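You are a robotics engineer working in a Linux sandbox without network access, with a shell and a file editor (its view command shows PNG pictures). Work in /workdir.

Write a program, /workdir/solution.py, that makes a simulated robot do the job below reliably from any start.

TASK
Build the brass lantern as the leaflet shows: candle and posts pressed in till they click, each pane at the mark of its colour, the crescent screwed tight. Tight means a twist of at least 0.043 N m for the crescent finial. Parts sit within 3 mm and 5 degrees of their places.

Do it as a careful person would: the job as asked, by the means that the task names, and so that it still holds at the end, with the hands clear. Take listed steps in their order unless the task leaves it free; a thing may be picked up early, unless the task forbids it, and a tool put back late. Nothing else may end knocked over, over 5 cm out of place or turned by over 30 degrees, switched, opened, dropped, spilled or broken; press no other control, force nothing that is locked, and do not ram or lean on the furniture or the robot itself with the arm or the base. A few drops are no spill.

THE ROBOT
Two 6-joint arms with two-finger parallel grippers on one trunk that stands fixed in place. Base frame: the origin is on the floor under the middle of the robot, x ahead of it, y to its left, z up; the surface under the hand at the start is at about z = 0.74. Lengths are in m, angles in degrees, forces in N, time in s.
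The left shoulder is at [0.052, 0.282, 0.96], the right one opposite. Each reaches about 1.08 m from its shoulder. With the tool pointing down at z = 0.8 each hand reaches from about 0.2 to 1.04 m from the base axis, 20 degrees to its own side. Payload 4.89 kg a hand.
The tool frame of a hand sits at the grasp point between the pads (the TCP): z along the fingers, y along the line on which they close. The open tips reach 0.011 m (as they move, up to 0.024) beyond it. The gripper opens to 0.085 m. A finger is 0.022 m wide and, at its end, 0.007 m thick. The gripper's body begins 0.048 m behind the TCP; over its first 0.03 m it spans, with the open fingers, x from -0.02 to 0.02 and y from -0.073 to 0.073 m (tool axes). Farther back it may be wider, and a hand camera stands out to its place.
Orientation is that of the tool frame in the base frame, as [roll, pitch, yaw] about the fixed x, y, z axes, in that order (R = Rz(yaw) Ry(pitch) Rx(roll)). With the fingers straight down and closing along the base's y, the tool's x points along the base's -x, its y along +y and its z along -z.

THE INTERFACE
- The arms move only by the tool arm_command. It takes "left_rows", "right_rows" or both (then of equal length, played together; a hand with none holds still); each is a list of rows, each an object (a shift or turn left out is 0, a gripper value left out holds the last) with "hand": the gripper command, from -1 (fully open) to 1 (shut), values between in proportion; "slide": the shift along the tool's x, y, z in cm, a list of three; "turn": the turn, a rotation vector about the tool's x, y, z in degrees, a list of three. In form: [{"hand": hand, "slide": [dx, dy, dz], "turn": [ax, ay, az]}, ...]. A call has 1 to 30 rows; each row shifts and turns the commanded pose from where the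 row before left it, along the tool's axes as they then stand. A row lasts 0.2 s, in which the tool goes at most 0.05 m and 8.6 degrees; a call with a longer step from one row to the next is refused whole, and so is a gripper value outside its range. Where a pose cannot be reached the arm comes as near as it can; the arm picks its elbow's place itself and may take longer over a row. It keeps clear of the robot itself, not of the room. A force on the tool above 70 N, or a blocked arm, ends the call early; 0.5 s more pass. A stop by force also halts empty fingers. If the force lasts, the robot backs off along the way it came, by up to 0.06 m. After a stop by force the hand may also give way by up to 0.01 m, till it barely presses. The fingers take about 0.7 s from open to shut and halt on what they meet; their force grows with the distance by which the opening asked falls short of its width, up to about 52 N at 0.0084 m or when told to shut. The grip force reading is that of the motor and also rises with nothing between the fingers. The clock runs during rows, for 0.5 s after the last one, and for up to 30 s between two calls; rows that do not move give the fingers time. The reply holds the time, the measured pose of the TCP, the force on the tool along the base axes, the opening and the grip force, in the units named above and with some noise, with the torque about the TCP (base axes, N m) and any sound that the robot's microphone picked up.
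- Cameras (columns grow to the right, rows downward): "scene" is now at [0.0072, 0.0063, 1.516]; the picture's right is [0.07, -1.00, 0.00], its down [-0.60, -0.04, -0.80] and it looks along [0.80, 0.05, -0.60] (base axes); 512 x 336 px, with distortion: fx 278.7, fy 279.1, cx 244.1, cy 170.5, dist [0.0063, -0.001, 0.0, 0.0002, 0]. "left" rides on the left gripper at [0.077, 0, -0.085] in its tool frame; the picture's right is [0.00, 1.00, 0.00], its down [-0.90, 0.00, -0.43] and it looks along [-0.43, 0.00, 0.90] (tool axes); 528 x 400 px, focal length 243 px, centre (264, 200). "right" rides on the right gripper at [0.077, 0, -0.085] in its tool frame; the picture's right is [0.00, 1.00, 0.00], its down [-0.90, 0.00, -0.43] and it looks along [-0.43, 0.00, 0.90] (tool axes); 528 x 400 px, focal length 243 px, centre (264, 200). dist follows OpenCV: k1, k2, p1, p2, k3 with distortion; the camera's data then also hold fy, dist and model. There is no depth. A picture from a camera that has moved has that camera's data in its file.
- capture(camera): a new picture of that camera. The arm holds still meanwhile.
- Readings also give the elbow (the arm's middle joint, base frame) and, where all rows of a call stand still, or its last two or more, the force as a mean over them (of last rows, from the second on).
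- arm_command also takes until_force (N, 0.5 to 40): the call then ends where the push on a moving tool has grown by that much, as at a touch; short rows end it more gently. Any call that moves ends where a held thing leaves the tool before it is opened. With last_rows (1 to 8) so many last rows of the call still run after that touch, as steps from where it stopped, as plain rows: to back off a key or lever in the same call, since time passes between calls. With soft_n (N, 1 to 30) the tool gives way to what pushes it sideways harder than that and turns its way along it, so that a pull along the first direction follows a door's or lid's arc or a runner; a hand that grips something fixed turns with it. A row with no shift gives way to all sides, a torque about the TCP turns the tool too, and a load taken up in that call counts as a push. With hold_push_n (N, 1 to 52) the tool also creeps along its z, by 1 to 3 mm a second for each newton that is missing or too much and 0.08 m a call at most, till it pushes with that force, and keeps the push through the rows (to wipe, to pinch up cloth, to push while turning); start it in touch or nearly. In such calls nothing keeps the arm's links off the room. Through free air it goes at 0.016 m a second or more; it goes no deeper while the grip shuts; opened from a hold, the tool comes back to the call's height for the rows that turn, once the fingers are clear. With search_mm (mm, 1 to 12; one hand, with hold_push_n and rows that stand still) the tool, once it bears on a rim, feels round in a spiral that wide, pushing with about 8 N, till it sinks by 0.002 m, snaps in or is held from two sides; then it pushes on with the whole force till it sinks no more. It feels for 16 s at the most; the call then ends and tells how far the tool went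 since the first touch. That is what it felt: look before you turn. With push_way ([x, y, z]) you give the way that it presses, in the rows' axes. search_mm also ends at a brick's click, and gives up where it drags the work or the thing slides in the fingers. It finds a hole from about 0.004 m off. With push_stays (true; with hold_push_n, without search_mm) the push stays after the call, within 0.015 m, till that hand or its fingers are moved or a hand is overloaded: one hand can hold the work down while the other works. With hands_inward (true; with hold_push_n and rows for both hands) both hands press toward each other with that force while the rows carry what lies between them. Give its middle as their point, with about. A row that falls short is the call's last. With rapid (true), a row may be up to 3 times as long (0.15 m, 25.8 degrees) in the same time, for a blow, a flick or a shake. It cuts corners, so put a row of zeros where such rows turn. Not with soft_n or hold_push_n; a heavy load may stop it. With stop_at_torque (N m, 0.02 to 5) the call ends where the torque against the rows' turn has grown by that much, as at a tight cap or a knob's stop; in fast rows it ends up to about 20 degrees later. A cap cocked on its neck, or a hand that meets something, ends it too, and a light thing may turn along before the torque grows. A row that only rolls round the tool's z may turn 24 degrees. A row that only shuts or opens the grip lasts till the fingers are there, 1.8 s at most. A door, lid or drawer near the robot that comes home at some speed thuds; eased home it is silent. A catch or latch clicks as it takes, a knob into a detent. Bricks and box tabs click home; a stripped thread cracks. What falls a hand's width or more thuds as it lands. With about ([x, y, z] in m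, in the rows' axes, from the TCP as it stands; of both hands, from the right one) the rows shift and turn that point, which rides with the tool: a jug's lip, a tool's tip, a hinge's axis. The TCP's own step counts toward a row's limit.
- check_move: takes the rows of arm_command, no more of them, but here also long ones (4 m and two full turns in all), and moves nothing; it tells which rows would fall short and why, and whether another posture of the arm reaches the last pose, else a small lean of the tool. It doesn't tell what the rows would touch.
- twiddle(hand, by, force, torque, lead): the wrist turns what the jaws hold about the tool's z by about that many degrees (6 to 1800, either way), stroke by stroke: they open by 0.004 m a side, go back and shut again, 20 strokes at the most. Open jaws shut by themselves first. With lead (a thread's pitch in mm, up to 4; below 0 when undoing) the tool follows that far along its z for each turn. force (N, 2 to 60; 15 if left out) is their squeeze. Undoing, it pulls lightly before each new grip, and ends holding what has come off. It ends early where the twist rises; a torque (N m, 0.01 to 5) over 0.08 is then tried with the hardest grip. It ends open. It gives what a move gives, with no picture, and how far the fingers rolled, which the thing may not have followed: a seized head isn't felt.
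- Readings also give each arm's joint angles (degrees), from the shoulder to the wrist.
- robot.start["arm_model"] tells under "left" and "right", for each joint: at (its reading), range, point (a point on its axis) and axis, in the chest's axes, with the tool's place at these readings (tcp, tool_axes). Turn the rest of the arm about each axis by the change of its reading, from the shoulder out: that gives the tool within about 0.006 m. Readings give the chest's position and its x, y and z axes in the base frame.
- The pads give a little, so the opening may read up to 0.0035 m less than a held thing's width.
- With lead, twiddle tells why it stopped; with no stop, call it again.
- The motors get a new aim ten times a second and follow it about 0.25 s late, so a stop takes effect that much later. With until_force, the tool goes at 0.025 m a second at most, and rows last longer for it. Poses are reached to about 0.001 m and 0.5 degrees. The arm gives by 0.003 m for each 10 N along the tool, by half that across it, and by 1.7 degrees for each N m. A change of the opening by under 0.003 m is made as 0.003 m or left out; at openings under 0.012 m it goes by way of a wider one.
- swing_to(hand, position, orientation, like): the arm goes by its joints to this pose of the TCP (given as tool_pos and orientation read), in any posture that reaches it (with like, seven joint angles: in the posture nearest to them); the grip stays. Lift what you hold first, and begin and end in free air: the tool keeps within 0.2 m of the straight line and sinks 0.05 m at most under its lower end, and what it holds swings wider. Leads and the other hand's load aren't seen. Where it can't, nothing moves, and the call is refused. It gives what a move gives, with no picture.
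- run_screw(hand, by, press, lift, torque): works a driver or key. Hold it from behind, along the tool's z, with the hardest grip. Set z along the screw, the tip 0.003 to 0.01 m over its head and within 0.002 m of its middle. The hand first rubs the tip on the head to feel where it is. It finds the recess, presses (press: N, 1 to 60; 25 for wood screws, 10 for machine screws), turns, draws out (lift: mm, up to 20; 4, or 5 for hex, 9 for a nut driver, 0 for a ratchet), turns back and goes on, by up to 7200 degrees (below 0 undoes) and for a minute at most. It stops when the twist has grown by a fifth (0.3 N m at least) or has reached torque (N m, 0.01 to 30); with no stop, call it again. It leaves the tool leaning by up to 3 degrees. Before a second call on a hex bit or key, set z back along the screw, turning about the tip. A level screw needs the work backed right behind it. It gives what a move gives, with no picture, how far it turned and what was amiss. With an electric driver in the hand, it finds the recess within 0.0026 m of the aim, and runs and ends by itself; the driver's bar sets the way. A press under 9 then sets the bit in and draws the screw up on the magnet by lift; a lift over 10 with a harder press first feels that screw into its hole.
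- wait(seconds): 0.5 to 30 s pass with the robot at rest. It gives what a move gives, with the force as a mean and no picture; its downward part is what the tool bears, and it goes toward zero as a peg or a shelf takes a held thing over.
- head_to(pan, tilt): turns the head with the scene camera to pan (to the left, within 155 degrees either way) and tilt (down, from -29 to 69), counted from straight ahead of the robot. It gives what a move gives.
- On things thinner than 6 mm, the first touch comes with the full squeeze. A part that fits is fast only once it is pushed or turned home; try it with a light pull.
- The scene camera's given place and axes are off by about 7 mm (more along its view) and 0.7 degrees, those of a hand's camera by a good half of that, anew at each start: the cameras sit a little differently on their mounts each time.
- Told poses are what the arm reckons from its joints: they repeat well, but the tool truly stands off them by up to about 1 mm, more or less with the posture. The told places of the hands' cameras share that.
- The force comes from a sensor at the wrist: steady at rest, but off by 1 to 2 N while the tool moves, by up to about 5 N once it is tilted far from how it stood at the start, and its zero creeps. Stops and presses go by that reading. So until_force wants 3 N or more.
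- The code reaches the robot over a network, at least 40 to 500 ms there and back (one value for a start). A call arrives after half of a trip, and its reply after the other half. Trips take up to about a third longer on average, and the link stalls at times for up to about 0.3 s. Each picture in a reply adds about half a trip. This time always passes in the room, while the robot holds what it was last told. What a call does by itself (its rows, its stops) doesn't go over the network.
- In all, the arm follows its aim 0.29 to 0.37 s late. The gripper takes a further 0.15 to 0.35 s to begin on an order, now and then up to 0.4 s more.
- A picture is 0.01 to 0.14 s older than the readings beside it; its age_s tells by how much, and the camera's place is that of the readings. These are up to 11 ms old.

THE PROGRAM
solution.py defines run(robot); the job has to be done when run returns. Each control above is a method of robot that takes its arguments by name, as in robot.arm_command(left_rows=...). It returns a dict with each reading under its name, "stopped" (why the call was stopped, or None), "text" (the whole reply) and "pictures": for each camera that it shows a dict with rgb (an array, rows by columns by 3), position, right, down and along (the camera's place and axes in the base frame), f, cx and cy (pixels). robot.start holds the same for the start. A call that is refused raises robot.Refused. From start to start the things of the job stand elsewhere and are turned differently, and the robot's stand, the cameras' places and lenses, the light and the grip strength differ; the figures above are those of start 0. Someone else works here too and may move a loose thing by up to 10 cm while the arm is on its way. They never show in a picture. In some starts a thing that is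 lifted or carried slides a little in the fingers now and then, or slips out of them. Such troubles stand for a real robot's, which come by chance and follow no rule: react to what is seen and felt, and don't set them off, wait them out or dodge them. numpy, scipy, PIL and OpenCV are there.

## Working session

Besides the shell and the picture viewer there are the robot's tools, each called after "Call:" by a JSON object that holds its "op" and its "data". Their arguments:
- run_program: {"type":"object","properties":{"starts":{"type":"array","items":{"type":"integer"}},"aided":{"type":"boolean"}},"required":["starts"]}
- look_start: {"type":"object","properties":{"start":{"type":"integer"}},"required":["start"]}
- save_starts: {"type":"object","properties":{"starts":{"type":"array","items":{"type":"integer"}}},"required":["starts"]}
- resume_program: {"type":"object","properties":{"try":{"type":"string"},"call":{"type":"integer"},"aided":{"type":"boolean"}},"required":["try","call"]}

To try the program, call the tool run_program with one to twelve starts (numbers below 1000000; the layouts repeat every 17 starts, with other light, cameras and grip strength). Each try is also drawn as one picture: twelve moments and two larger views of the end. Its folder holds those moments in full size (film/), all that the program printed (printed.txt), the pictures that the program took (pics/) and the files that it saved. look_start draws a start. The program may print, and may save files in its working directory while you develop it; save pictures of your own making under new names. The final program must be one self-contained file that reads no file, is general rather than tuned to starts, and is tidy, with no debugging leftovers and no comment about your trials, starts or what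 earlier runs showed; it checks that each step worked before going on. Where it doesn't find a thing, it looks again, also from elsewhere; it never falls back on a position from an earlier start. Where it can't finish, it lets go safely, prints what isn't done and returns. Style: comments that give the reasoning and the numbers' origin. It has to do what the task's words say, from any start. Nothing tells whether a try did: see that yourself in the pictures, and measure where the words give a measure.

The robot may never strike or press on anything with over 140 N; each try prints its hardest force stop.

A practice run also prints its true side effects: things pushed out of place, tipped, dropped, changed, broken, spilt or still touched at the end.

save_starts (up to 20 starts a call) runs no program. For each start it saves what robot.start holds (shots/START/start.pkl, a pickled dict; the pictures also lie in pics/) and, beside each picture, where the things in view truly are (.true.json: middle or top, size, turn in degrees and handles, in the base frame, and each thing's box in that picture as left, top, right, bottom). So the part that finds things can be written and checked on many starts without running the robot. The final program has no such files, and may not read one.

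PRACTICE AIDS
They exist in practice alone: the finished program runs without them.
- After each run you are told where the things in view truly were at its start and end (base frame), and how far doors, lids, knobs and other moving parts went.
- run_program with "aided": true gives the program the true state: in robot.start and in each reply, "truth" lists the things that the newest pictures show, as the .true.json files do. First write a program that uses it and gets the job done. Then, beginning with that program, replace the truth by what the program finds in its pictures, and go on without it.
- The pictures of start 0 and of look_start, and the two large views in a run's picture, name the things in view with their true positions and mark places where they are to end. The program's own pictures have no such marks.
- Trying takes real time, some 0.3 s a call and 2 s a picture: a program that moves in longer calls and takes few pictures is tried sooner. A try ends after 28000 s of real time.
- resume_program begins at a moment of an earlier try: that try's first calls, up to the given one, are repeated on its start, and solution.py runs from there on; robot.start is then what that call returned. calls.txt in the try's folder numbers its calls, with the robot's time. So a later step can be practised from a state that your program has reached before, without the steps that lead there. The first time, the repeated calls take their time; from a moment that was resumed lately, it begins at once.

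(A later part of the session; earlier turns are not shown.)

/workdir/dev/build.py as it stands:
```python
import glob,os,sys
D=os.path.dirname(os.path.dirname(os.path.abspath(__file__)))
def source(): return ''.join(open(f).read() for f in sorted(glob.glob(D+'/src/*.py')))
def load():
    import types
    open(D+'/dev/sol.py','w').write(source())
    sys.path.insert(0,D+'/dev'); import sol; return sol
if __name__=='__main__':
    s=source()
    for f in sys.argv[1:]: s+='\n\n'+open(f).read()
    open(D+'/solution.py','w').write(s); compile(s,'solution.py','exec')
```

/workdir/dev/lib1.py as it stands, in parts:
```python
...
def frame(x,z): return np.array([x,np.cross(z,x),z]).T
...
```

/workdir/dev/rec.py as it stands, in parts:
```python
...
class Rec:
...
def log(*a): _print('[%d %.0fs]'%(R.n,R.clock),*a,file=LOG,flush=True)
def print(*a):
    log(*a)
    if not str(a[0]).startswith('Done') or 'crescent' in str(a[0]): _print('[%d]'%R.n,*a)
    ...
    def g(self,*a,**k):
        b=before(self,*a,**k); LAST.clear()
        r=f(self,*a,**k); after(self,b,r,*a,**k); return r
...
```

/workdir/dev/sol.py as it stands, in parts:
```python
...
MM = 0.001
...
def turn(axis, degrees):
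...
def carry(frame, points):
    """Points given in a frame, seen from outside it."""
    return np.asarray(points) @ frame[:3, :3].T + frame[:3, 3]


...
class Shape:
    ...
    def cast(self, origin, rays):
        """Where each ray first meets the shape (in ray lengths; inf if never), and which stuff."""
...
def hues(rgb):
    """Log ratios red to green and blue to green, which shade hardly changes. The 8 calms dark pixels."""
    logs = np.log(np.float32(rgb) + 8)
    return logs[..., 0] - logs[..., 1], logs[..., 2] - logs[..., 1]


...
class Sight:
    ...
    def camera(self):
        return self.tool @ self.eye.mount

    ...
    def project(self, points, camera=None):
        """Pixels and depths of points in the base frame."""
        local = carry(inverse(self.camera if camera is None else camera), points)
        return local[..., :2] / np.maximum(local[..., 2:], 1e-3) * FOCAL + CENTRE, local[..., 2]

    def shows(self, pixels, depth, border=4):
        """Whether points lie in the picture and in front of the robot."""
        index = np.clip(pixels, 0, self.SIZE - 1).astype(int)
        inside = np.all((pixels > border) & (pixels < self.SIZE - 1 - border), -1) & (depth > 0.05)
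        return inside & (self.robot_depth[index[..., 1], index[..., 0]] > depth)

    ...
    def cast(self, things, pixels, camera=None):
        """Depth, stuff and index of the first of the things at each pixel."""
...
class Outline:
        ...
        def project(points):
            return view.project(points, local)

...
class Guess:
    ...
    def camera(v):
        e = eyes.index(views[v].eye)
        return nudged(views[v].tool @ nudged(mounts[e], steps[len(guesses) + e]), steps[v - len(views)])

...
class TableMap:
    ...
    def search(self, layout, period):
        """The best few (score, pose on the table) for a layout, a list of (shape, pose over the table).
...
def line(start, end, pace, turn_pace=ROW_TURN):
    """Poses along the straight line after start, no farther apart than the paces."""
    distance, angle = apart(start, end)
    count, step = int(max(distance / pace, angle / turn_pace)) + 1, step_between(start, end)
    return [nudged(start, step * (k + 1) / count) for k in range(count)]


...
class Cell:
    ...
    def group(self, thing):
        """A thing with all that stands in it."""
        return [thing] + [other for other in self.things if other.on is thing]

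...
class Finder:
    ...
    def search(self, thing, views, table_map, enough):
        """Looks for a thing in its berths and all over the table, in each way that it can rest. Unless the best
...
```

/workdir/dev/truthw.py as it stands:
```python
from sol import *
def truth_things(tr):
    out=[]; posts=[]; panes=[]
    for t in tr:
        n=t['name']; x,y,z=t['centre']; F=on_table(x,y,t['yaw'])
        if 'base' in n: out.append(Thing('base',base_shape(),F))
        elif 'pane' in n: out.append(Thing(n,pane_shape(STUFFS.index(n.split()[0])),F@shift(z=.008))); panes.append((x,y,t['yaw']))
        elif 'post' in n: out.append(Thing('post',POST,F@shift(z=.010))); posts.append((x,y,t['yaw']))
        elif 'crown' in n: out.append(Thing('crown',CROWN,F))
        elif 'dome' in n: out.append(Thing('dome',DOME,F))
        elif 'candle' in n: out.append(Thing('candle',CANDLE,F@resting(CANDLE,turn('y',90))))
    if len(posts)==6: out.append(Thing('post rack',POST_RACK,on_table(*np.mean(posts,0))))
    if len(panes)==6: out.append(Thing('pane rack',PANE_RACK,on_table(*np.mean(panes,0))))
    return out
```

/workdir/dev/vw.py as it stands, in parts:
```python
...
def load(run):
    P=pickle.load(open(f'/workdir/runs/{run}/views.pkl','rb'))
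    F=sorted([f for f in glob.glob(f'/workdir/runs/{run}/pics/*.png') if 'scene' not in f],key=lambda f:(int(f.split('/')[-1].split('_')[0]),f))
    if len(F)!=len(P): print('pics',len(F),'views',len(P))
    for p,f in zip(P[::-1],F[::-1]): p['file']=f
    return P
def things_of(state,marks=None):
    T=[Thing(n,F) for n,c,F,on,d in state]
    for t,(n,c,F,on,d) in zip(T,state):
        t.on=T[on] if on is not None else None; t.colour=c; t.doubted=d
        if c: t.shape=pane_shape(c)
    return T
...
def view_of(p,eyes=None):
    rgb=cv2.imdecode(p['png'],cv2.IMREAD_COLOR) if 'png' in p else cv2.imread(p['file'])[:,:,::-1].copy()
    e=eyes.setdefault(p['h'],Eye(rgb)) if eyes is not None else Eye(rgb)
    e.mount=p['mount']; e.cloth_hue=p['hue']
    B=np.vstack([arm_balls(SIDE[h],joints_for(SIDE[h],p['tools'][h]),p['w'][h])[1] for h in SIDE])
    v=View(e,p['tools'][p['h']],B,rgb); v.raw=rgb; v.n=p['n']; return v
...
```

View /workdir/view/a.png

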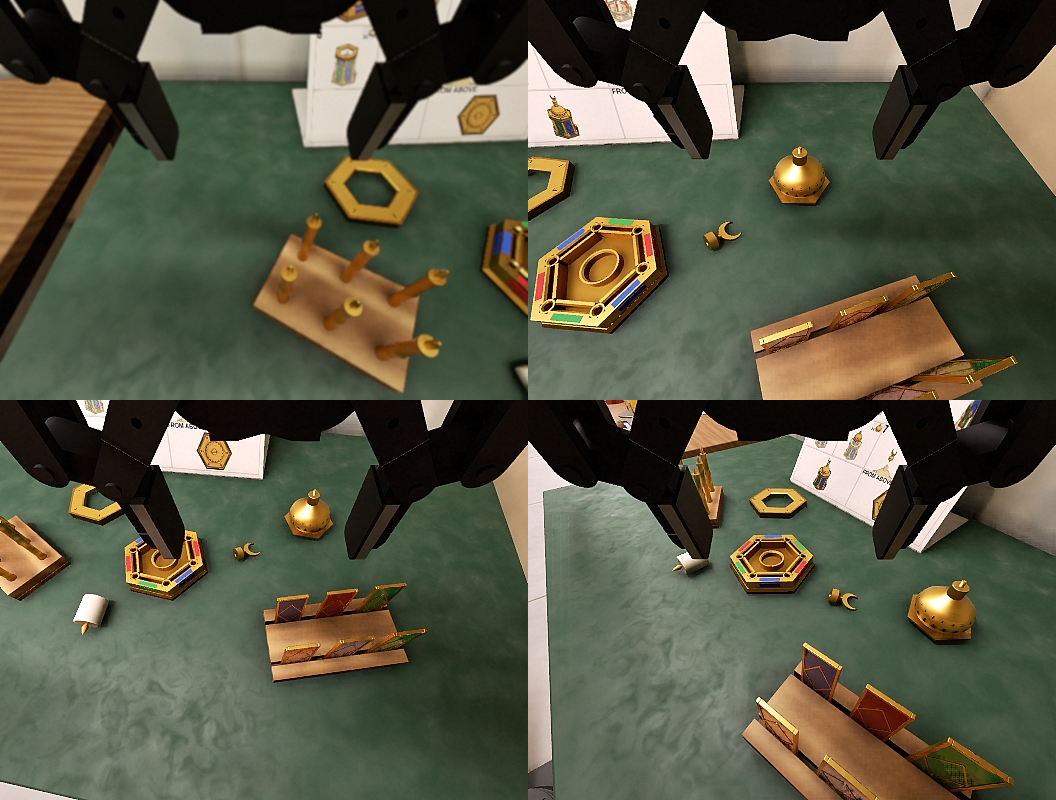

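```bash
cd /workdir/dev && ls ../runs | tr '\n' ' '; cat > t21.py <<'E'
from vw import *
import sys,os
from multiprocessing import Pool
def one(run):
    try: P=load(run)
    except Exception as e: return []
    k=next((k for k,p in enumerate(P) if not any(s[4] for s in p['state'])),None)
    if k is None: return []
    T=things_of(P[k]['state']); P0=P[:k]; eyes={}
    for p in P0: p['mount']=next((q['mount'] for q in P[k:] if q['h']==p['h']),p['mount'])
    V=[view_of(p,eyes) for p in P0]
    truth=[x for p in P[:k+1] for x in p['truth'] if 'pane' in x['name'] and 'rack' not in x['name']]
    out=[]
    for t in T:
        if t.name!='pane': continue
        x=min(truth,key=lambda x:np.linalg.norm(x['centre']-t.middle))
        points = carry(t.frame @ turn("z", 90), [(0, y * MM, z * MM) for y, z in product((-10, 0, 10), range(35, 90, 10))])
        rows=[]
        for v in V:
            pixels, depth = v.project(points)
            seen = v.shows(pixels, depth) & (v.cast(T, pixels)[0] > depth - 6 * MM) & (depth < 0.55)
            idx=pixels[seen].round().astype(int); rgb=v.rgb[idx[:,1],idx[:,0]]
            if not len(rgb): continue
            u,w=hues(rgb); ray=t.middle-v.camera[:3,3]; face=abs(ray@t.frame[:3,1])/np.linalg.norm(ray)
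            behind=v.cast([o for o in T if o is not t],pixels[seen])[1]
            rows.append(np.c_[u-v.eye.cloth_hue[0],w-v.eye.cloth_hue[1],np.full(len(u),face),behind,rgb.max(1)])
        out.append((run,x['name'],np.vstack(rows) if rows else np.zeros((0,5))))
    return out
runs=[r.split('/')[-2] for r in sorted(glob.glob('/workdir/runs/*/views.pkl')) if r.split('/')[-2][:3]>='019']
with Pool(6) as p: R=sum(p.map(one,runs),[])
pickle.dump(R,open('panecols.pkl','wb')); print(len(R),set(r[1] for r in R))
E
time python t21.py 2>&1 | tail -5
```

```text
002_start1 003_start0 004_start0 004_start15 004_start7 005_start15 006_start15 007_start15 008_start15 009_start15 010_start15 011_start15 012_start15 013_start15 014_start15 015_start15 016_start17 016_start18 016_start19 016_start20 016_start21 016_start22 017_start0 017_start3 017_start7 018_start1 018_start10 018_start11 018_start12 018_start13 018_start2 018_start4 018_start5 018_start6 018_start7 018_start8 018_start9 019_start5 020_start5 021_start5 022_start5 023_start35 023_start36 023_start38 023_start39 023_start40 023_start41 023_start42 023_start43 023_start47 023_start48 023_start49 023_start50 72 {'green pane', 'red pane', 'blue pane'}
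real	0m3.469s
user	0m5.515s
sys	0m0.569s
```

```bash
cd /workdir/dev && sed -i "s/>='019'/>='016'/" t21.py && python t21.py 2>&1 | tail -1; cat > t22.py <<'E'
import pickle,numpy as np,cv2
R=pickle.load(open('panecols.pkl','rb'))
im=np.full((700,1400,3),255,np.uint8); col={'r':(0,0,255),'g':(0,160,0),'b':(255,0,0)}
def px(u,v,k): return int(k*700+300+u*230),int(330-v*230)
for k in (0,1):
    for t in np.arange(-1.5,2,.5):
        cv2.line(im,px(t,-1.5,k),px(t,1.4,k),(220,220,220) if t else (0,0,0)); cv2.line(im,px(-1.2,t,k),px(1.7,t,k),(220,220,220) if t else (0,0,0))
for run,name,a in R:
    for r in a[::3]: cv2.circle(im,px(r[0],r[1],0),1,col[name[0]],-1)
    if len(a): m=np.median(a,0); cv2.circle(im,px(m[0],m[1],1),3,col[name[0]],-1)
print(sorted(len(r[2]) for r in R)[:20])
cv2.imwrite('../view/a.png',im)
E
python t22.py
```

```text
144 {'green pane', 'blue pane', 'red pane'}
[0, 12, 18, 21, 26, 30, 36, 38, 39, 39, 39, 42, 42, 42, 42, 43, 43, 44, 45, 45]
```

View /workdir/view/a.png

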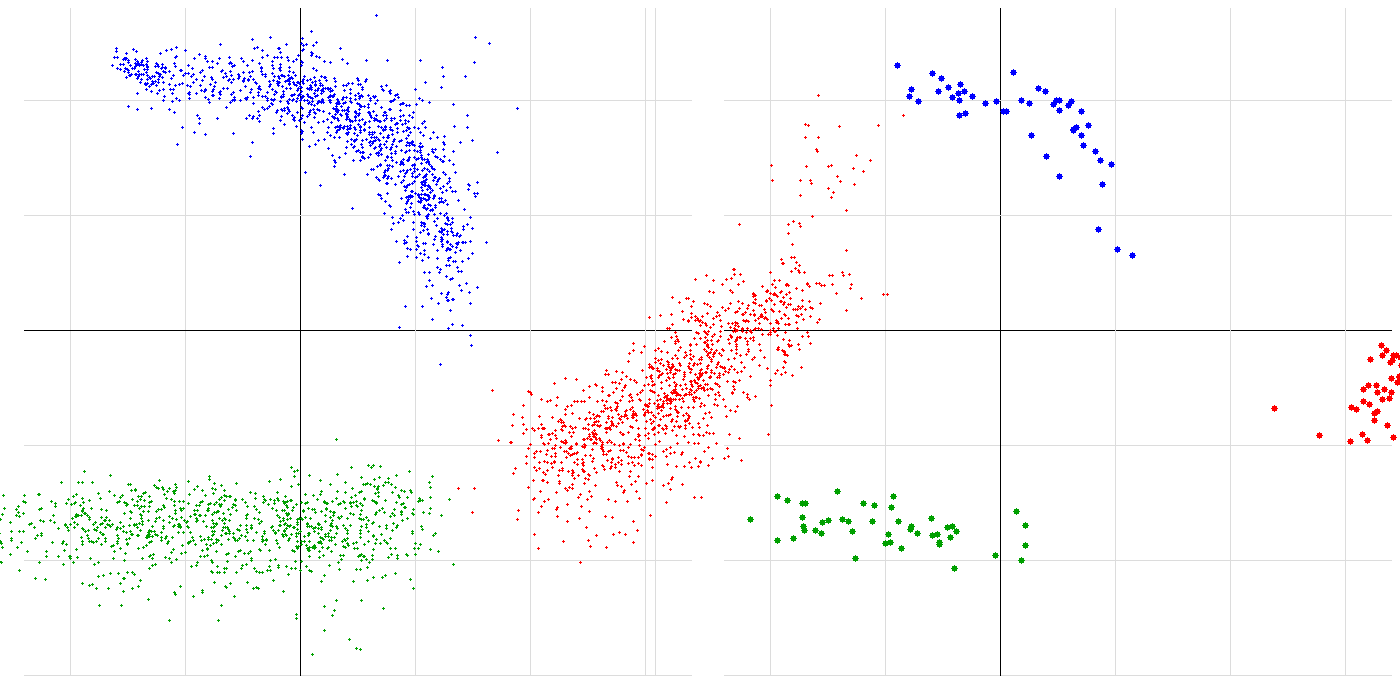

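```bash
cd /workdir && grep -n -i -A14 "slipped" runs/023_start39/log.txt | cut -c1-250 | head -40; grep -n -i -B2 -A10 "slipped" runs/023_start36/log.txt | cut -c1-250 | head -40; grep -l -i "slipped\|left the tool" runs/*/log.txt runs/*/printed.txt; cat dev/calls.py; cat dev/fake.py | head -150; nproc; free -g
```

```text
36:[189 347s] Trying again: the post slipped out of the left hand.
37-[199 367s] search post [815.8 -57.5 746.8] [(223, 0.88), (230, 0.84), (233, 0.53), (216, 0.57), (231, 0.58), (205, 0.58), (49, 0.02), (139, 0.12)]
38-[207 385s] pick post right tilt 0 w 12.4 [] F [-0.5  0.3  0.2]
39-[212 400s]  measure True rough [-0.8 -0.3  1.3  0.   1.5 -0.4] base [0. 0. 0.] [[(95, 0.66)]]
40-[216 407s]  close post True [(30.1, [1.5, -0.5, -0.6]), (30.1, [1.4, 0.3, -0.2]), (12.4, [1.0, 0.4, 0.4])]
41-[223 419s]  measure True rough [ 0.2 -0.6 -0.7  0.2 -0.1  0.1] base [-0.9  0.5  0.1] [[(83, 0.81), (810, 0.74)]]
42-[227 424s]  measure True fine [-0.3  0.2 -0.1  0.1  0.3  0. ] base [ 0.5 -0.7  0. ] [[(41, 0.94), (861, 0.73)]]
43-[243 451s]  press (np.True_, True) start [-0.1 -0.7] (-0.2 -0.3 2.3|2 -0 3) (0.2 -0.5 2.3|1 0 7) (0.3 -0.6 2.2|1 0 9) (0.5 -0.8 2.2|0 1 12) (0.6 -0.8 2.1|-0 1 16) (0.3 -0.4 2.1|1 -0 19) (0.8 -0.8 2.1|-1 1 22) (0.6 -0.5 2.0|-0 0 24) (0.7 0.2 1.1|-0
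44-[248 458s]  check post 0.8 [[('post', 64, 0.86), ('base', 887, 0.75)]] truth (array([ 0.7, -1. , -0.1]), 0)
45-[255 471s] pick post left tilt 0 w 12.7 [] F [ 0.1 -0.2 -1.5]
46-[258 474s]  measure True rough [-1.   0.5  1.9  0.8  1.4  0.6] base [ 0.8 -1.3 -0.1] [[(55, 0.81), (1168, 0.79)]]
47-[262 479s]  measure True fine [ 0.5 -0.4 -0.3 -0.2 -0.2  0. ] base [ 0.2  0.1 -0. ] [[(62, 0.77), (1080, 0.76)]]
48-[277 505s]  press (np.True_, True) start [1.  0.9] (-0.2 -0.5 2.0|0 0 4) (-0.2 -0.5 1.9|-1 1 8) (-0.1 -0.6 1.8|-1 1 10) (-0.5 -0.6 1.8|-1 2 14) (0.2 -0.4 1.7|-1 2 18) (0.2 -0.4 1.6|-1 2 22) (0.2 -0.5 1.6|-2 2 23) (0.3 1.0 0.8|-3 4 25) (0.1 1.1 0.8
49-[282 512s]  check post 0.2 [[('post', 87, 0.8), ('base', 997, 0.79)]] truth (array([-0.5,  0.2, -0.3]), 0)
50-[289 525s] pick post left tilt 0 w 12.7 [] F [ 0.1  0.3 -0.2]
45-[265 539s] pick post left tilt 0 w 12.7 [] F [ 0.3  0.5 -1. ]
46-[266 542s] STOP stopped in row 6 (left hand): the held thing left the tool; the commanded pose is now the measured one
47:[266 542s] Trying again: the post slipped out of the left hand.
48-[279 569s] search post NOT FOUND [(219, 0.42), (228, 0.34), (166, 0.51), (237, 0.34), (245, 0.28), (171, 0.5), (205, 0.02), (86, 0.05)]
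49-[286 589s] search post [799.5 323.8 746.8] [(423, 0.33), (423, 0.33), (298, 0.51), (425, 0.31), (340, 0.43), (371, 0.43), (316, 0.02), (171, 0.07)]
50-[294 607s] pick post left tilt 0 w 12.4 [] F [ 0.2 -0.3 -1.2]
51-[300 622s]  measure False rough [0. 0. 0. 0. 0. 0.] base [0. 0. 0.] [[(113, 0.15)], [(118, 0.13)], [(95, 0.13)], [(105, 0.26)], [(90, 0.14)], [(117, 0.27)], [(89, 0.11)], [(80, 0.15)], [(115, 0.14)], [(109, 0.16)]]
52-[300 622s] Trying again: the post has shifted in the left hand.
53-[304 626s]  measure False rough [0. 0. 0. 0. 0. 0.] base [0. 0. 0.] [[(114, 0.15)], [(120, 0.12)], [(109, 0.17)], [(132, 0.25)], [(90, 0.13)], [(124, 0.22)], [(86, 0.12)], [(77, 0.16)], [(127, 0.12)], [(106, 0.16)]]
54-[304 626s] Trying again: the post has shifted in the left hand.
55-[308 630s]  measure True rough [0. 0. 0. 0. 0. 0.] base [0. 0. 0.] [[(111, 0.17)], [(108, 0.11)], [(109, 0.17)], [(124, 0.24)], [(98, 0.19)], [(125, 0.28)], [(84, 0.12)], [(86, 0.16)], [(118, 0.12)], [(110, 0.18)]]
56-[311 638s]  close post False [(29.7, [-0.4, -0.5, -1.5]), (29.7, [-0.6, -0.5, -1.4]), (29.7, [-0.3, -0.6, -2.3])]
57-[311 638s] Trying again: the right hand missed the post.
runs/023_start36/log.txt
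runs/023_start39/log.txt
runs/023_start43/log.txt
runs/023_start36/printed.txt
runs/023_start39/printed.txt
runs/023_start43/printed.txt
import pickle,numpy as np,sys
np.set_printoptions(precision=1,suppress=True,linewidth=200)
C=pickle.load(open(f'../runs/{sys.argv[1]}/calls.pkl','rb')); lo,hi=int(sys.argv[2]),int(sys.argv[3])
for c in C:
    if lo<=c['n']<=hi:
        h='left' if 'left_rows' in c['k'] else 'right'; r=c['r']; rows=c['k'][h+'_rows']
        print(c['n'],h[0],len(rows),'%.0fs'%r['clock'],np.array(r[h+'_tool_pos'])*1e3,r[h+'_orientation'],r[h+'_ft_force'],r[h+'_ft_torque'],r[h+'_width'],r.get('heard',''),(r['stopped'] or '')[:18],{k:v for k,v in c['k'].items() if 'rows' not in k})
        if len(sys.argv)>4: print('     ',' '.join('%.0f'%(10*np.linalg.norm(x.get('slide',[0]))) for x in rows))
import build,pickle,glob,json,time,sys,os; build.load()
from sol import *
import sol
from truthw import truth_things
COL=np.array([(55,90,68),(190,150,45),(190,140,95),(225,225,220),(170,35,35),(35,130,40),(40,55,180),(0,0,0)],np.float32)
LEAF=Shape(block(WHITE,(0,2),(-210,210),(0,297)))
class Obj:
    def __init__(s,name,shape,frame): s.name,s.shape,s.frame,s.on,s.snapped=name,shape,frame,None,False
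def layout(i):
    f=f'layouts/{i%17}.pkl'
    L=pickle.load(open(f,'rb')); out=[]
    for n,c,F in L:
        sh=pane_shape(c) if n=='pane' else base_shape((RED,GREEN,BLUE)*2) if n=='base' else KINDS[n].shape
        out.append(Obj(n,sh,F))
    return out
class Fake:
    class Refused(Exception): pass
    def __init__(s,i,events=None):
        s.things=layout(i); s.base=s.things[0]; s.clock=0; s.calls=0; s.pics=0; s.events=events; s.turned=0; s.worst={}
        far=max(t.frame[0,3] for t in s.things if abs(t.frame[1,3])<.3)
        s.leaf=Obj('leaf',LEAF,on_table(max(1.1,far+.09),0,0)@turn('y',20))
        d=pickle.load(open(f'../shots/{i%17}/start.pkl','rb'))
        s.T={h:pose(d[h+'_tool_pos'],DOWN[:3,:3]) for h in('left','right')}; s.w={h:.085 for h in s.T}; s.held={h:None for h in s.T}; s.pen={h:0 for h in s.T}; s.tq=0
        s.start=s.reply(None); s.start['pictures']={h:s.pic(h) for h in s.T}
    def side(s,h): return 1 if h=='right' else -1
    def tool(s,h): return shift(z=s.pen[h])@s.T[h]
    def balls(s,h): return arm_balls(s.side(h),joints_for(s.side(h),s.tool(h)),s.w[h])[1]
    def reply(s,stopped,heard=None):
        r={'stopped':stopped,'clock':s.clock}
        if heard: r['heard']=heard
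        for h in s.T:
            T=s.tool(h); r[h+'_tool_pos']=T[:3,3].round(4).tolist(); r[h+'_orientation']=Rotation.from_matrix(T[:3,:3]).as_euler('xyz',degrees=True).round(1).tolist()
            r[h+'_width']=s.w[h]; r[h+'_ft_force']=[0,0,s.pen[h]/.0003]; r[h+'_ft_torque']=[0,0,s.tq]
        return r
    def pic(s,h):
        s.pics+=1
        class E: mount=MOUNT
        v=Sight(E,s.tool(h),np.vstack([s.balls(k)*[1,1,1,.9] for k in s.T])); u,w=np.meshgrid(np.arange(528),np.arange(400)); px=np.c_[u.ravel(),w.ravel()].astype(float)
        depth,stuff,own=v.cast(s.things+[s.leaf],px); C=v.camera; rays=np.c_[(px-CENTRE)/FOCAL,np.ones(len(px))]@C[:3,:3].T
        t=(TABLE-C[2,3])/rays[:,2]; P=C[:3,3]+rays*t[:,None]; im=COL[stuff]
        im[(own<0)&~((t>0)&(P[:,0]>.48)&(P[:,0]<1.35)&(abs(P[:,1])<.7))]=200
        im[v.robot_depth.ravel()<np.minimum(depth,9)-.004]=15
        return {'rgb':im.reshape(400,528,3).astype(np.uint8)}
    def capture(s,camera): s.clock+=.3; return {'pictures':{camera:s.pic(camera)}}
    def support(s,t):
        """how far t has sunk below what bears it"""
        seats={'candle':[CANDLE_SEAT],'post':POST_SEATS,'pane':PANE_SEATS,'crown':[CROWN_SEAT],'dome':[DOME_SEAT],'finial':[shift(z=THREAD*(1-min(s.turned/2160,1)))@FINIAL_SEAT]}.get(t.name,[])
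        for q in seats:
            d=t.frame[:3,3]-(s.base.frame@q)[:3,3]
            if np.hypot(*d[:2])<.002 and lean_of(t.frame)<4: return -d[2]+(.0013 if t.name in('post','candle') and not t.snapped else 0),True
        return TABLE-carry(t.frame,t.shape.corners)[:,2].min()-.0003,False
    def arm_command(s,left_rows=None,right_rows=None,until_force=None,hold_push_n=None,stop_at_torque=None,**k):
        h='left' if left_rows else 'right'; rows=left_rows or right_rows; assert 1<=len(rows)<=30; s.calls+=1; s.clock+=.8; heard=None; f0=s.pen[h]; o='left' if h=='right' else 'right'
        for r in rows:
            s.clock+=.2; sl=np.array(r.get('slide',[0,0,0]))/100; tu=np.array(r.get('turn',[0,0,0]),float)
            assert np.linalg.norm(sl)<=.05 and np.linalg.norm(tu)<=(24 if not sl.any() and not tu[:2].any() else 8.6),(sl,tu)
            if until_force: s.clock+=max(0,np.linalg.norm(sl)/.025-.2)
            s.T[h]=nudged(s.T[h],np.r_[sl,np.radians(tu)]); q=joints_for(s.side(h),s.T[h])
            if not(np.all(q>JOINT_LOW-6) and np.all(q<JOINT_HIGH+6)): print('!! out of reach',h,q)
            if 'hand' in r:
                assert -1<=r['hand']<=1; s.clock+=1; want=(1-r['hand'])/2*.085
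                if s.held[h] and want>s.w[h]:
                    t=s.held[h][0]; s.held[h]=None; s.pen[h]=0
                    if not s.held[o] and s.support(t)[0]<-.003: print('!! released in the air',t.name,s.support(t))
                if want<s.w[h] and not s.held[h]:
                    for t in s.things:
                        L=carry(inverse(s.T[h])@t.frame,t.shape.skin); tip=tip_reach(s.w[h]-.008)-.0005; L=L[(abs(L[:,0])<.011)&(L[:,2]<tip)&(L[:,2]>tip-.037)&(abs(L[:,1])<s.w[h]/2)]
                        if len(L)>3: want=np.ptp(L[:,1]); s.held[h]=(t,shift(y=-(L[:,1].min()+L[:,1].max())/2)@inverse(s.T[h])@t.frame); break
                s.w[h]=want
            if s.held[h]:
                t,rel=s.held[h]; t.frame=s.T[h]@rel; p,seated=s.support(t)
                if t.name=='finial' and seated and p>-.002:
                    s.turned+=tu[2]; p=s.support(t)[0]; s.tq=max(0,s.turned-2165)*.1
                    if hold_push_n: s.T[h]=shift(z=p-.0003)@s.T[h]; t.frame=s.T[h]@rel; p=.0003
                    if stop_at_torque and s.turned>2160: s.turned=2160; s.tq=0; s.pen[h]=0; return s.reply('torque')
                if seated and t.name in('post','candle') and not t.snapped and p>.004: t.snapped=True; heard='snap'; p-=.0013
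                s.pen[h]=max(p,0); t.frame=s.tool(h)@rel
            s.collide(h,o)
            if s.events:
                st=s.events(s,h)
                if st: return s.reply(st)
            if until_force and (s.pen[h]-f0)/.0003>until_force:
                s.T[h]=s.tool(h); s.pen[h]=0; return s.reply('force',heard)
        return s.reply(None,heard)
    def collide(s,h,o):
        B=s.balls(h); mine=s.held[h] and s.held[h][0]
        g={'other arm':gap_between(B,s.balls(o),.02),'table':(B[:,2]-B[:,3]).min()-TABLE}
        for t in s.things+[s.leaf]:
            if t is mine: continue
            P=carry(t.frame,t.shape.coarse_skin); P=np.c_[P,np.zeros(len(P))]
            g[t.name]=gap_between(B,P,.005)
            if mine and not s.support(mine)[1] and 'rack' not in t.name:
                Q=carry(mine.frame,mine.shape.coarse_skin); g[mine.name+' v '+t.name]=gap_between(np.c_[Q,np.full(len(Q),.001)],P,.005)
        for k,v in g.items():
            if v<-.0008: print('!! %s hits %s by %.1f mm at %.0f s'%(h,k,-v*1e3,s.clock))
    def report(s):
        print('clock %.0f calls %d pics %d'%(s.clock,s.calls,s.pics),'unseated:',[t.name for t in s.things if 'rack' not in t.name and t is not s.base and not(s.support(t)[1] and abs(s.support(t)[0])<.002)],'base',s.base.frame[:2,3].round(3))
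if __name__=='__main__':
    for i in sys.argv[1:]:
        print('== layout',i); t=time.time(); r=Fake(int(i)); run(r); r.report(); print('cpu %.0f'%(time.time()-t))
2
               total        used        free      shared  buff/cache   available
Mem:               3           0           3           0           0           3
Swap:              0           0           0
```

```bash
cd /workdir && grep -h "Trying again\|Giving up" runs/01[6-9]*/log.txt runs/02*/log.txt | sed 's/^\[[^]]*\] //' | sort | uniq -c | sort -rn; grep "isn't where\|been moved" runs/*/log.txt | cut -c1-200; cat runs/023_start43/printed.txt; ls runs/023_start43; cat dev/build.py dev/x1.py dev/mklay.py
```

```text
     19 Trying again: the candle had to be moved to where it can be gripped well.
     15 Trying again: the pane didn't go in.
      7 Trying again: there is no place to set the base down.
      7 Trying again: the candle can't be made out in the hand.
      3 Trying again: the candle isn't where it was.
      3 Giving up: the candle had to be moved to where it can be gripped well. Not done: candle, posts, panes, crown, dome, crescent.
      2 Trying again: the post slipped out of the left hand.
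      2 Trying again: the post has shifted in the left hand.
      2 Trying again: the post didn't go in.
      2 Trying again: the pane slipped out of the right hand.
      2 Trying again: not found: post.
      2 Giving up: the pane didn't go in. Not done: panes, crown, dome, crescent.
      1 Trying again: the right hand missed the post.
      1 Trying again: the right arm was stopped: stopped in row 24 (right hand): the held thing left the tool; the commanded pose is now the measured one.
      1 Trying again: the post is to be gripped anew.
      1 Trying again: the pane didn't come to stand over its place.
      1 Trying again: the finial met something on the way to its place.
      1 Trying again: the finial isn't where it was.
      1 Trying again: the finial didn't go in.
      1 Giving up: there is no place to set the base down. Not done: base, candle, posts, panes, crown, dome, crescent.
      1 Giving up: the panes' colours don't match the marks. Not done: base, candle, posts, panes, crown, dome, crescent.
      1 Giving up: the candle can't be made out in the hand. Not done: candle, posts, panes, crown, dome, crescent.
      1 Giving up: not found: post. Not done: posts, panes, crown, dome, crescent.
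runs/018_start1/log.txt:[108 303s] Trying again: the candle isn't where it was.
runs/018_start12/log.txt:[539 1166s] Trying again: the finial isn't where it was.
runs/018_start4/log.txt:[144 346s] Trying again: the candle isn't where it was.
runs/023_start36/log.txt:[65 144s] Trying again: the candle isn't where it was.
[327] Trying again: the pane slipped out of the right hand.
[344] ODD {'heard': 'thud'}
[344] Trying again: the right arm was stopped: stopped in row 24 (right hand): the held thing left the tool; the commanded pose is now the measured one.
[345] Trying again: the pane slipped out of the right hand.
[740] Done: crescent.
calls.pkl
calls.txt
film
film.png
log.txt
pics
printed.txt
solution.py
state_base.pkl
state_candle.pkl
state_crescent.pkl
state_crown.pkl
state_dome.pkl
state_panes.pkl
state_posts.pkl
views.pkl
import glob,os,sys
D=os.path.dirname(os.path.dirname(os.path.abspath(__file__)))
def source(): return ''.join(open(f).read() for f in sorted(glob.glob(D+'/src/*.py')))
def load():
    import types
    open(D+'/dev/sol.py','w').write(source())
    sys.path.insert(0,D+'/dev'); import sol; return sol
if __name__=='__main__':
    s=source()
    for f in sys.argv[1:]: s+='\n\n'+open(f).read()
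    open(D+'/solution.py','w').write(s); compile(s,'solution.py','exec')
def run(robot):
    robot.start['pictures']={h:{'rgb':np.zeros((400,528,3),np.uint8)} for h in('left','right')}
    c=Cell(robot); a=c.arms[1]
    def truth():
        r=robot.capture(camera='left'); x=min([x for x in r['truth'] if 'pane' in x['name']],key=lambda x:np.hypot(x['centre'][0]-.752,x['centre'][1]+.008)); return '%d/%d'%(x['tilt'],round((x['centre'][0]-.702)*1e3))
    c.glide(a,shift(z=.008)@a.tool)
    T=shift(.7518,-.008,a.tool[2,3])@turn('z',-91.2)@DOWN; c.glide(a,T); c.trim(a,T,[0,0,0])
    c.glide(a,shift(z=-.026)@T,.0012,until_force=4); c.command(a,STILL); print(a.tool[:3,3],a.force); T=a.tool
    H=lambda w:{'hand':1-2*w/.085}
    for mode in ('D','E'):
        out=[]
        for k in range(20):
            c.follow(a,[shift(z=.004)@a.tool]); c.glide(a,shift(np.random.randn()*.0004,np.random.randn()*.0004,-.005)@T,.0012,until_force=4); c.command(a,STILL)
            c.follow(a,[shift(z=-.001)@a.tool],settle=True); f=a.force[2]
            w=[];t=[]
            c.jaws(a,.009 if mode=='D' else .0184); w.append(a.opening); t.append(truth())
            m=a.tool; d=(a.opening-.0044)/2-.0002
            ends=[m,m@shift(y=d),m@shift(y=d),m@shift(y=d),m@shift(y=-d),m@shift(y=-d),m@shift(y=-d),m]
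            c.follow(a,[p for u,v in zip(ends,ends[1:]) for p in line(u,v,.001)])
            if mode=='D': c.jaws(a,.0184)
            t.append(truth())
            out.append('%s'%('>'.join(t))); c.glide(a,T); c.jaws(a,0)
        print(mode,w,' | '.join(out))
import pickle,sys,glob,re
for run in sys.argv[1:]:
    i=int(re.search(r'start(\d+)',run).group(1))%17
    P=pickle.load(open(f'../runs/{run}/views.pkl','rb'))
    p=next(p for p in P if p['state'] and any(c for n,c,F,on,d in p['state']))
    pickle.dump([(n,c,F) for n,c,F,on,d in p['state']],open(f'layouts/{i}.pkl','wb')); print(i,p['n'],[(n,F[:2,3].round(2).tolist()) for n,c,F,on,d in p['state'][:7]])
```

```bash
cd /workdir && grep -n -B6 -A8 "didn't go in\|met something" runs/023_start41/log.txt runs/023_start38/log.txt | cut -c1-330 | head -70
```

```text
runs/023_start41/log.txt-24-[136 288s] Done: candle.
runs/023_start41/log.txt-25-[136 288s] cpu 40 mem 204
runs/023_start41/log.txt-26-[145 308s] pick post right tilt 0 w 12.8 [] F [-0.5 -0.2  0.1]
runs/023_start41/log.txt-27-[149 316s]  measure True rough [-0.5  0.6  3.2 -0.9 -0.2 -1.3] base [ 0.1  1.7 -0.1] [[(76, 0.87), (891, 0.84)]]
runs/023_start41/log.txt-28-[153 321s]  measure True fine [ 0.1 -0.3 -0.1 -0.  -0.   0. ] base [-0.3 -0.6 -0. ] [[(54, 0.91), (825, 0.82)]]
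runs/023_start41/log.txt-29-[164 341s]  press (False, False) start [-0.5 -0.5] (-0.1 -0.6 3.5|0 0 2) (0.0 -0.6 3.4|-0 0 5) (0.1 -0.5 3.4|-1 -0 7) (0.1 -0.4 3.4|-2 -0 10) (0.1 -0.4 3.5|-1 -0 3)
runs/023_start41/log.txt:30:[166 345s] Trying again: the post didn't go in.
runs/023_start41/log.txt-31-[170 348s]  measure True rough [-0.2  0.4  0.7 -0.1 -0.1 -0.4] base [ 0.1  0.3 -0. ] [[(75, 0.86), (889, 0.83)]]
runs/023_start41/log.txt-32-[174 354s]  measure True fine [ 0.3 -0.2 -0.3 -0.  -0.1 -0. ] base [ 0.  -0.1 -0. ] [[(55, 0.86), (823, 0.81)]]
runs/023_start41/log.txt-33-[185 373s]  press (False, False) start [ 0.4 -0.5] (-0.3 -0.9 4.1|-0 0 3) (-0.2 -0.9 4.0|-1 0 5) (-0.2 -0.8 4.0|-2 0 7) (0.2 -0.4 4.0|-1 1 9) (-0.3 -0.8 4.0|0 1 4)
runs/023_start41/log.txt-34-[209 413s]  press (False, False) start [0.3 0.1] (0.3 -0.1 14.5|-1 -1 2) (0.2 -0.4 14.1|-1 -1 3) (0.1 -0.4 11.9|-1 -1 -0) (-0.3 -0.3 11.1|-1 -1 0) (-0.3 -0.5 10.1|-1 -1 0) (-0.3 -0.2 9.3|-1 -1 0) (-0.3 -0.2 8.3|-1 -0 1) (-0.4 -0.3 7.0|-1 -0 0) (-0.4 -0.6 5.8|-1 -0 0) (-0.4 -0.6 5.9|-1 -0 0) (-0.5 -0.4
runs/023_start41/log.txt-35-[231 449s]  press (False, False) start [-0.9 -0.7] (0.2 0.1 12.7|-0 -0 0) (0.5 0.2 11.6|-0 -0 1) (0.2 -0.1 10.5|-1 -0 0) (0.1 0.0 10.5|-1 0 0) (0.1 0.3 9.4|-1 -0 0) (0.0 0.1 8.1|-1 -1 0) (0.2 -0.2 7.3|-1 2 1) (-0.4 0.1 6.3|1 1 1) (-0.4 0.1 5.1|-0 0 1) (-0.4 0.2 4.3|-1 -1 0) (-0.4 0.2 4.1|-1 -1 4) (-0.
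runs/023_start41/log.txt-36-[243 469s]  press (False, False) start [-0.1 -0.4] (-0.1 -0.7 4.0|0 -0 3) (0.0 -0.7 4.0|0 -0 5) (0.1 -0.7 4.0|-0 0 7) (-0.2 -0.6 3.9|1 -0 9) (0.1 -0.7 4.0|0 -0 6)
runs/023_start41/log.txt-37-[263 503s]  press (False, False) start [ 0.1 -0.1] (-0.1 0.2 12.2|0 0 -0) (-0.0 0.2 11.3|0 0 0) (-0.0 0.2 10.1|0 0 0) (-0.1 0.4 9.1|0 1 0) (-0.3 0.1 8.3|-0 1 0) (-0.1 0.3 7.5|0 1 -0) (-0.0 0.3 6.4|-0 0 -0) (-0.2 0.4 5.3|-0 0 -0) (-0.1 0.3 4.0|-0 1 -0) (-0.1 0.3 4.0|-0 0 -0) (-0.1 0.4 3.7|-1 0 3) (-0.1
runs/023_start41/log.txt-38-[275 524s]  press (False, False) start [0.4 0.5] (0.3 0.1 3.8|0 -0 3) (0.4 0.1 3.8|0 -0 5) (0.3 0.1 3.7|0 -1 7) (0.5 0.1 3.7|-1 -1 10) (-0.2 0.1 3.8|1 -1 3)
--
runs/023_start41/log.txt-40-[311 585s]  press (False, False) start [-0.1 -0.5] (-0.4 -1.2 14.9|0 -1 4) (0.1 -1.3 14.5|-1 -2 4) (-0.0 -1.7 12.3|-0 -2 1) (-0.2 -2.1 11.4|-0 -1 1) (-0.5 -1.9 10.3|0 -1 0) (0.2 -2.4 9.0|-0 -0 0) (-0.0 -2.6 8.0|-0 -0 0) (0.2 -2.6 6.8|1 -0 0) (-0.0 -2.8 5.8|0 -0 0) (-0.0 -2.8 5.9|0 -0 0) (-0.1 -2.5 4.6
runs/023_start41/log.txt-41-[323 604s]  press (False, False) start [ 0.3 -0.3] (-0.0 0.1 16.5|-0 0 3) (0.1 0.1 16.5|-1 0 5) (0.3 -0.2 16.5|-2 -1 8) (-0.2 -0.3 16.5|0 -1 9) (-0.0 -0.4 16.5|-0 -1 5)
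runs/023_start41/log.txt-42-[333 620s]  press (False, False) start [-0.1 -0.2] (0.3 0.1 16.5|-0 1 3) (0.4 0.1 16.4|-1 0 5) (0.5 0.2 16.4|-1 0 7) (0.6 0.2 16.4|-2 -0 10) (0.1 0.2 16.5|1 0 6)
runs/023_start41/log.txt-43-[355 656s]  press (False, False) start [ 0.2 -0.1] (-0.4 0.6 14.0|1 1 2) (-0.5 0.8 12.6|1 3 1) (-0.4 1.1 11.7|1 1 1) (-0.5 1.3 10.5|1 0 1) (-0.4 1.3 9.8|0 0 0) (-0.4 1.6 8.6|1 0 1) (-0.2 1.0 7.6|1 1 1) (-0.2 1.4 6.6|0 0 1) (-0.3 1.4 5.6|-0 1 0) (-0.6 1.8 4.4|-0 0 1) (-0.6 1.8 3.9|0 0 2) (-0.6 1.9 3.9|
runs/023_start41/log.txt-44-[367 674s]  press (False, False) start [0.3 0.3] (0.2 0.1 16.5|-0 -1 3) (0.3 0.1 16.5|-1 -1 5) (0.4 0.2 16.5|-1 -1 8) (0.4 -0.3 16.5|-1 1 10) (0.5 -0.1 16.5|-1 0 6)
runs/023_start41/log.txt-45-[389 710s]  press (False, False) start [-0.6  0.2] (-0.1 -0.3 12.8|0 -0 1) (0.0 -0.2 11.6|-0 -0 1) (-0.1 -0.1 10.6|-0 -2 1) (-0.3 -0.2 9.4|-0 -1 1) (-0.1 -0.4 8.7|0 -1 1) (-0.1 -0.5 7.9|0 -0 1) (-0.2 -0.6 6.4|-0 -0 0) (-0.5 -0.5 5.6|-1 -1 0) (-0.5 -0.5 5.6|-1 -1 1) (-0.5 -0.6 3.9|-0 -0 1) (-0.6 -0.6 3
runs/023_start41/log.txt:46:[391 713s] Trying again: the post didn't go in.
runs/023_start41/log.txt-47-[394 715s]  measure True rough [-1.3  1.9  0.2  1.4  1.  -0.2] base [-0.3  0.3  0.1] [[(75, 0.89), (891, 0.83)]]
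runs/023_start41/log.txt-48-[398 721s]  measure True fine [ 0.2 -0.4 -0.5 -0.1 -0.1 -0. ] base [ 0.3 -0.3  0. ] [[(58, 0.87), (836, 0.82)]]
runs/023_start41/log.txt-49-[413 748s]  press (np.True_, True) start [ 0.4 -1.2] (0.2 -0.5 3.2|0 -0 3) (0.3 -0.4 3.1|-0 -1 8) (0.5 -0.2 3.1|-1 -0 10) (0.6 -0.1 3.1|-2 -1 14) (0.3 -0.0 3.1|-2 -2 18) (0.4 -0.5 3.0|-1 -0 21) (0.7 -0.2 2.9|-1 -1 23) (-0.3 -0.4 1.4|-6 -0 25) (-0.5 -0.5 1.4|1 1 11)
runs/023_start41/log.txt-50-[418 755s]  check post 0.7 [[('post', 74, 0.9), ('base', 763, 0.84)]] truth (array([ 0.1,  0.3, -0.4]), 0)
runs/023_start41/log.txt-51-[426 771s] pick post left tilt 0 w 12.8 [] F [-0.1 -0.2 -1.8]
runs/023_start41/log.txt-52-[432 784s]  measure True rough [-1.  -1.2 -1.  -1.6  1.3  0.3] base [ 0.9  0.1 -0.2] [[(51, 0.67), (712, 0.78)]]
runs/023_start41/log.txt-53-[436 789s]  measure True fine [-0.1  0.4  0.1  0.1 -0.   0. ] base [-0.3 -0.2  0.1] [[(41, 0.53), (631, 0.73)]]
runs/023_start41/log.txt-54-[461 832s]  press (np.True_, True) start [ 0.  -1.2] (-0.5 -0.6 8.1|0 -0 0) (-0.5 -0.5 7.3|-0 -2 0) (-0.4 -0.5 6.3|-0 -1 1) (-0.5 -0.5 5.0|-0 -0 0) (-0.6 -0.8 3.9|-0 0 0) (-0.6 -0.7 3.0|-0 -0 0) (-0.7 -0.6 1.9|-0 -0 0) (-0.8 -0.6 1.2|-0 -0 1) (-1.0 -0.4 0.5|-0 -1 1) (-0.8 -0.4 -0.3|-0 -0 2) (-0.7 -0.5
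--
runs/023_start38/log.txt-101-[566 932s] pick finial right tilt 16 w 22.8 [] F [ 0.5 -0.4 -0.5]
runs/023_start38/log.txt-102-[571 942s]  measure True rough [ 0.3 -0.1  0.1 -2.   2.7  0.2] base [0. 0. 0.] [[(154, 0.75)]]
runs/023_start38/log.txt-103-[575 948s]  close finial True [(24.8, [0.6, 1.3, 0.2]), (24.8, [0.6, 1.5, 0.0]), (4.0, [0.5, 2.9, 2.2])]
runs/023_start38/log.txt-104-[583 968s]  measure True rough [-0.6  0.2  4.7  0.  -1.4 -0.1] base [ 1.4 -1.3 -0. ] [[(45, 0.84), (410, 0.76)]]
runs/023_start38/log.txt-105-[587 974s]  measure True fine [-0.4  0.1  0.1 -0.   0.1 -0. ] base [-0.1 -0.4  0.1] [[(22, 0.58), (447, 0.67)]]
runs/023_start38/log.txt-106-[598 990s]  press (False, False) start [ 0.8 -0.3] (-0.6 -0.3 3.2|-0 -0 4) (-0.9 -0.4 3.0|-1 -0 6) (-0.5 -0.3 3.1|-2 0 8) (-1.0 -0.4 2.9|-2 0 9) (-1.0 -0.3 2.9|-0 -0 4)
runs/023_start38/log.txt:107:[600 993s] Trying again: the finial didn't go in.
runs/023_start38/log.txt-108-[603 994s]  measure True rough [-1.5 -0.  -0.7 -0.1  0.5 -0. ] base [ 0.3  0.1 -0. ] [[(45, 0.44), (417, 0.65)], [(45, 0.45), (416, 0.65)], [(46, 0.45), (416, 0.65)], [(45, 0.47), (416, 0.65)], [(44, 0.33), (418, 0.65)], [(45, 0.17), (418, 0.65)], [(48, 0.3), (418, 0.65)], [(44, 0.42), (416, 0.66)], 
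runs/023_start38/log.txt:109:[606 1008s] Trying again: the finial met something on the way to its place.
runs/023_start38/log.txt-110-[610 1010s]  measure True rough [ 0.3 -0.  -0.1 -0.1  0.  -0. ] base [-0.  -0.   0.1] [[(44, 0.43), (411, 0.66)], [(42, 0.45), (412, 0.66)], [(46, 0.41), (412, 0.66)], [(44, 0.47), (411, 0.66)], [(38, 0.33), (414, 0.66)], [(41, 0.19), (413, 0.67)], [(92, 0.3), (412, 0.66)], [(43, 0.44), (412, 0.66)],
runs/023_start38/log.txt-111-[614 1022s]  measure True fine [ 0.4  0.  -0.1  0.  -0.1 -0. ] base [-0.   0.3  0.1] [[(25, 0.58), (449, 0.67)]]
runs/023_start38/log.txt-112-[625 1038s]  press (False, False) start [-0.3 -0.3] (0.0 -0.2 2.8|-1 -1 2) (-0.2 -0.4 2.7|-2 -0 4) (-0.4 0.1 2.6|-2 -1 6) (-0.5 -0.1 2.5|-2 -0 8) (-0.4 -0.3 2.6|-1 -0 5)
runs/023_start38/log.txt-113-[638 1057s]  press (False, False) start [0.4 0.6] (-0.9 -0.8 2.6|-1 -1 4) (-0.9 -0.8 2.6|-1 -1 4) (-1.0 -1.0 2.5|-2 -1 6) (-1.3 -0.8 2.3|-2 -0 8) (-1.2 -0.8 2.3|-2 0 10) (-1.0 -1.0 2.4|-1 -0 6)
runs/023_start38/log.txt-114-[649 1073s]  press (False, False) start [0.2 0. ] (-0.4 0.1 2.8|0 0 2) (-0.6 0.2 2.6|-1 1 4) (-0.8 0.2 2.5|-1 1 6) (-0.8 -0.1 2.5|-1 0 8) (-0.7 -0.3 2.6|0 0 5)
runs/023_start38/log.txt-115-[662 1091s]  press (np.True_, False) start [-0.2  0.3] (-0.4 -0.4 2.7|-1 1 4) (-0.4 -0.4 2.6|-1 0 4) (-0.5 -0.4 2.5|-2 1 6) (-0.5 -0.4 2.4|-2 1 8) (-1.2 -0.5 1.8|-1 1 10) (-0.9 -0.6 1.9|-1 0 6)
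runs/023_start38/log.txt-116-[719 1221s] STOP stopped in row 11 (left hand): the torque grew by the amount asked; the commanded pose is now the measured one
runs/023_start38/log.txt-117-[725 1230s]  tight True 0.22 0.9734
```

```bash
cd /workdir/dev && cat > st.py <<'E'
import re,sys,glob,collections,numpy as np
np.set_printoptions(precision=1,suppress=True,linewidth=220)
D=collections.defaultdict(list)
for f in sum([sorted(glob.glob(f'../runs/{p}*/log.txt')) for p in sys.argv[1:]],[]):
    kind=None; dz=0; dx=0
    for l in open(f):
        m=re.search(r'\] pick (\w+) (\w+)',l)
        if m: kind=m.group(1); dz=dx=0; hand=m.group(2)
        if ' close ' in l and 'True' in l: dz=dx=0
        m=re.search(r'measure True \w+ \[([^\]]*)\] base \[([^\]]*)\]',l)
        if m: v=np.array(m.group(1).split(),float); dz+=v[2]; dx+=v[0]
        if '  press' in l:
            T=np.array([[float(x) for x in re.split('[ |]',t)] for t in re.findall(r'\(([-\d. ]+\|[-\d ]+)\)',l)])
            c=T[T[:,5]>=2.5]
            ok='True' in l.split('start')[0]
            D[kind].append((f.split('/')[2],ok,c[0,2] if len(c) else np.nan,T[-1,2],dz,dx,len(T)))
for k,v in D.items():
    a=np.array([x[1:] for x in v],float); g=a[a[:,0]==1]
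    print(k,len(a),'ok',len(g),'first %.1f+-%.1f [%.1f %.1f]'%(np.nanmean(g[:,1]),np.nanstd(g[:,1]),np.nanmin(g[:,1]),np.nanmax(g[:,1])),'last %.1f+-%.1f'%(g[:,2].mean(),g[:,2].std()),'dz %.1f+-%.1f'%(g[:,3].mean(),g[:,3].std()),'last-dz %.1f+-%.1f'%((g[:,2]-g[:,3]).mean(),(g[:,2]-g[:,3]).std()),'dx %.1f+-%.1f'%(g[:,4].mean(),g[:,4].std()),'steps %.1f'%g[:,5].mean())
    print('   bad',a[a[:,0]==0][:,1])
    if k in('finial','crown','dome'): print('   ',g[:,1],'\n   ',g[:,3])
E
python st.py 023
```

```text
candle 11 ok 11 first 0.7+-0.4 [0.1 1.3] last -0.6+-0.3 dz -0.3+-0.5 last-dz -0.4+-0.4 dx -0.2+-0.1 steps 9.5
   bad []
post 78 ok 64 first 1.5+-0.7 [-0.7 3.2] last 0.1+-0.8 dz 0.9+-1.3 last-dz -0.8+-1.0 dx 0.0+-0.5 steps 8.9
   bad [ 3.4  4.1 14.1  4.1  4.   3.7  3.8  4.2 14.9 16.5 16.5  3.9 16.5  3.6]
pane 70 ok 60 first 0.1+-0.8 [-2.2 1.9] last 0.1+-0.9 dz -0.5+-3.1 last-dz 0.6+-3.1 dx -0.2+-1.0 steps 1.9
   bad [15.   nan  3.8  nan  nan  nan  nan 14.1 14.9 20.2]
crown 10 ok 10 first 1.4+-1.5 [0.0 5.4] last 1.0+-0.4 dz 1.0+-0.9 last-dz -0.0+-0.8 dx 0.3+-0.4 steps 3.7
   bad []
    [1.5 0.7 1.2 0.9 0.  5.4 1.1 1.1 1.1 nan] 
    [ 1.8  2.2  0.9  1.3  0.2 -1.3  0.9  1.4  1.8  0.7]
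dome 10 ok 10 first 0.8+-0.3 [0.1 1.1] last 0.8+-0.3 dz 0.7+-0.5 last-dz 0.1+-0.4 dx -0.6+-0.9 steps 2.4
   bad []
    [0.7 0.8 0.9 0.1 0.8 1.1 0.9 0.8 1.1 0.4] 
    [ 0.6  1.4  1.1  0.2  0.6  1.2 -0.1  0.8  1.3  0.3]
finial 14 ok 10 first 0.7+-1.0 [-1.1 2.7] last 0.6+-0.8 dz 1.3+-1.9 last-dz -0.7+-1.5 dx 0.1+-1.0 steps 2.6
   bad [3.2 2.7 2.6 2.6]
    [ 0.4  2.7  1.4 -0.1 -1.1  0.6  0.5  1.3  1.3  0.4] 
    [-2.5  3.9  1.6  1.8 -1.2 -0.5  2.2  2.9  3.   1.6]
```

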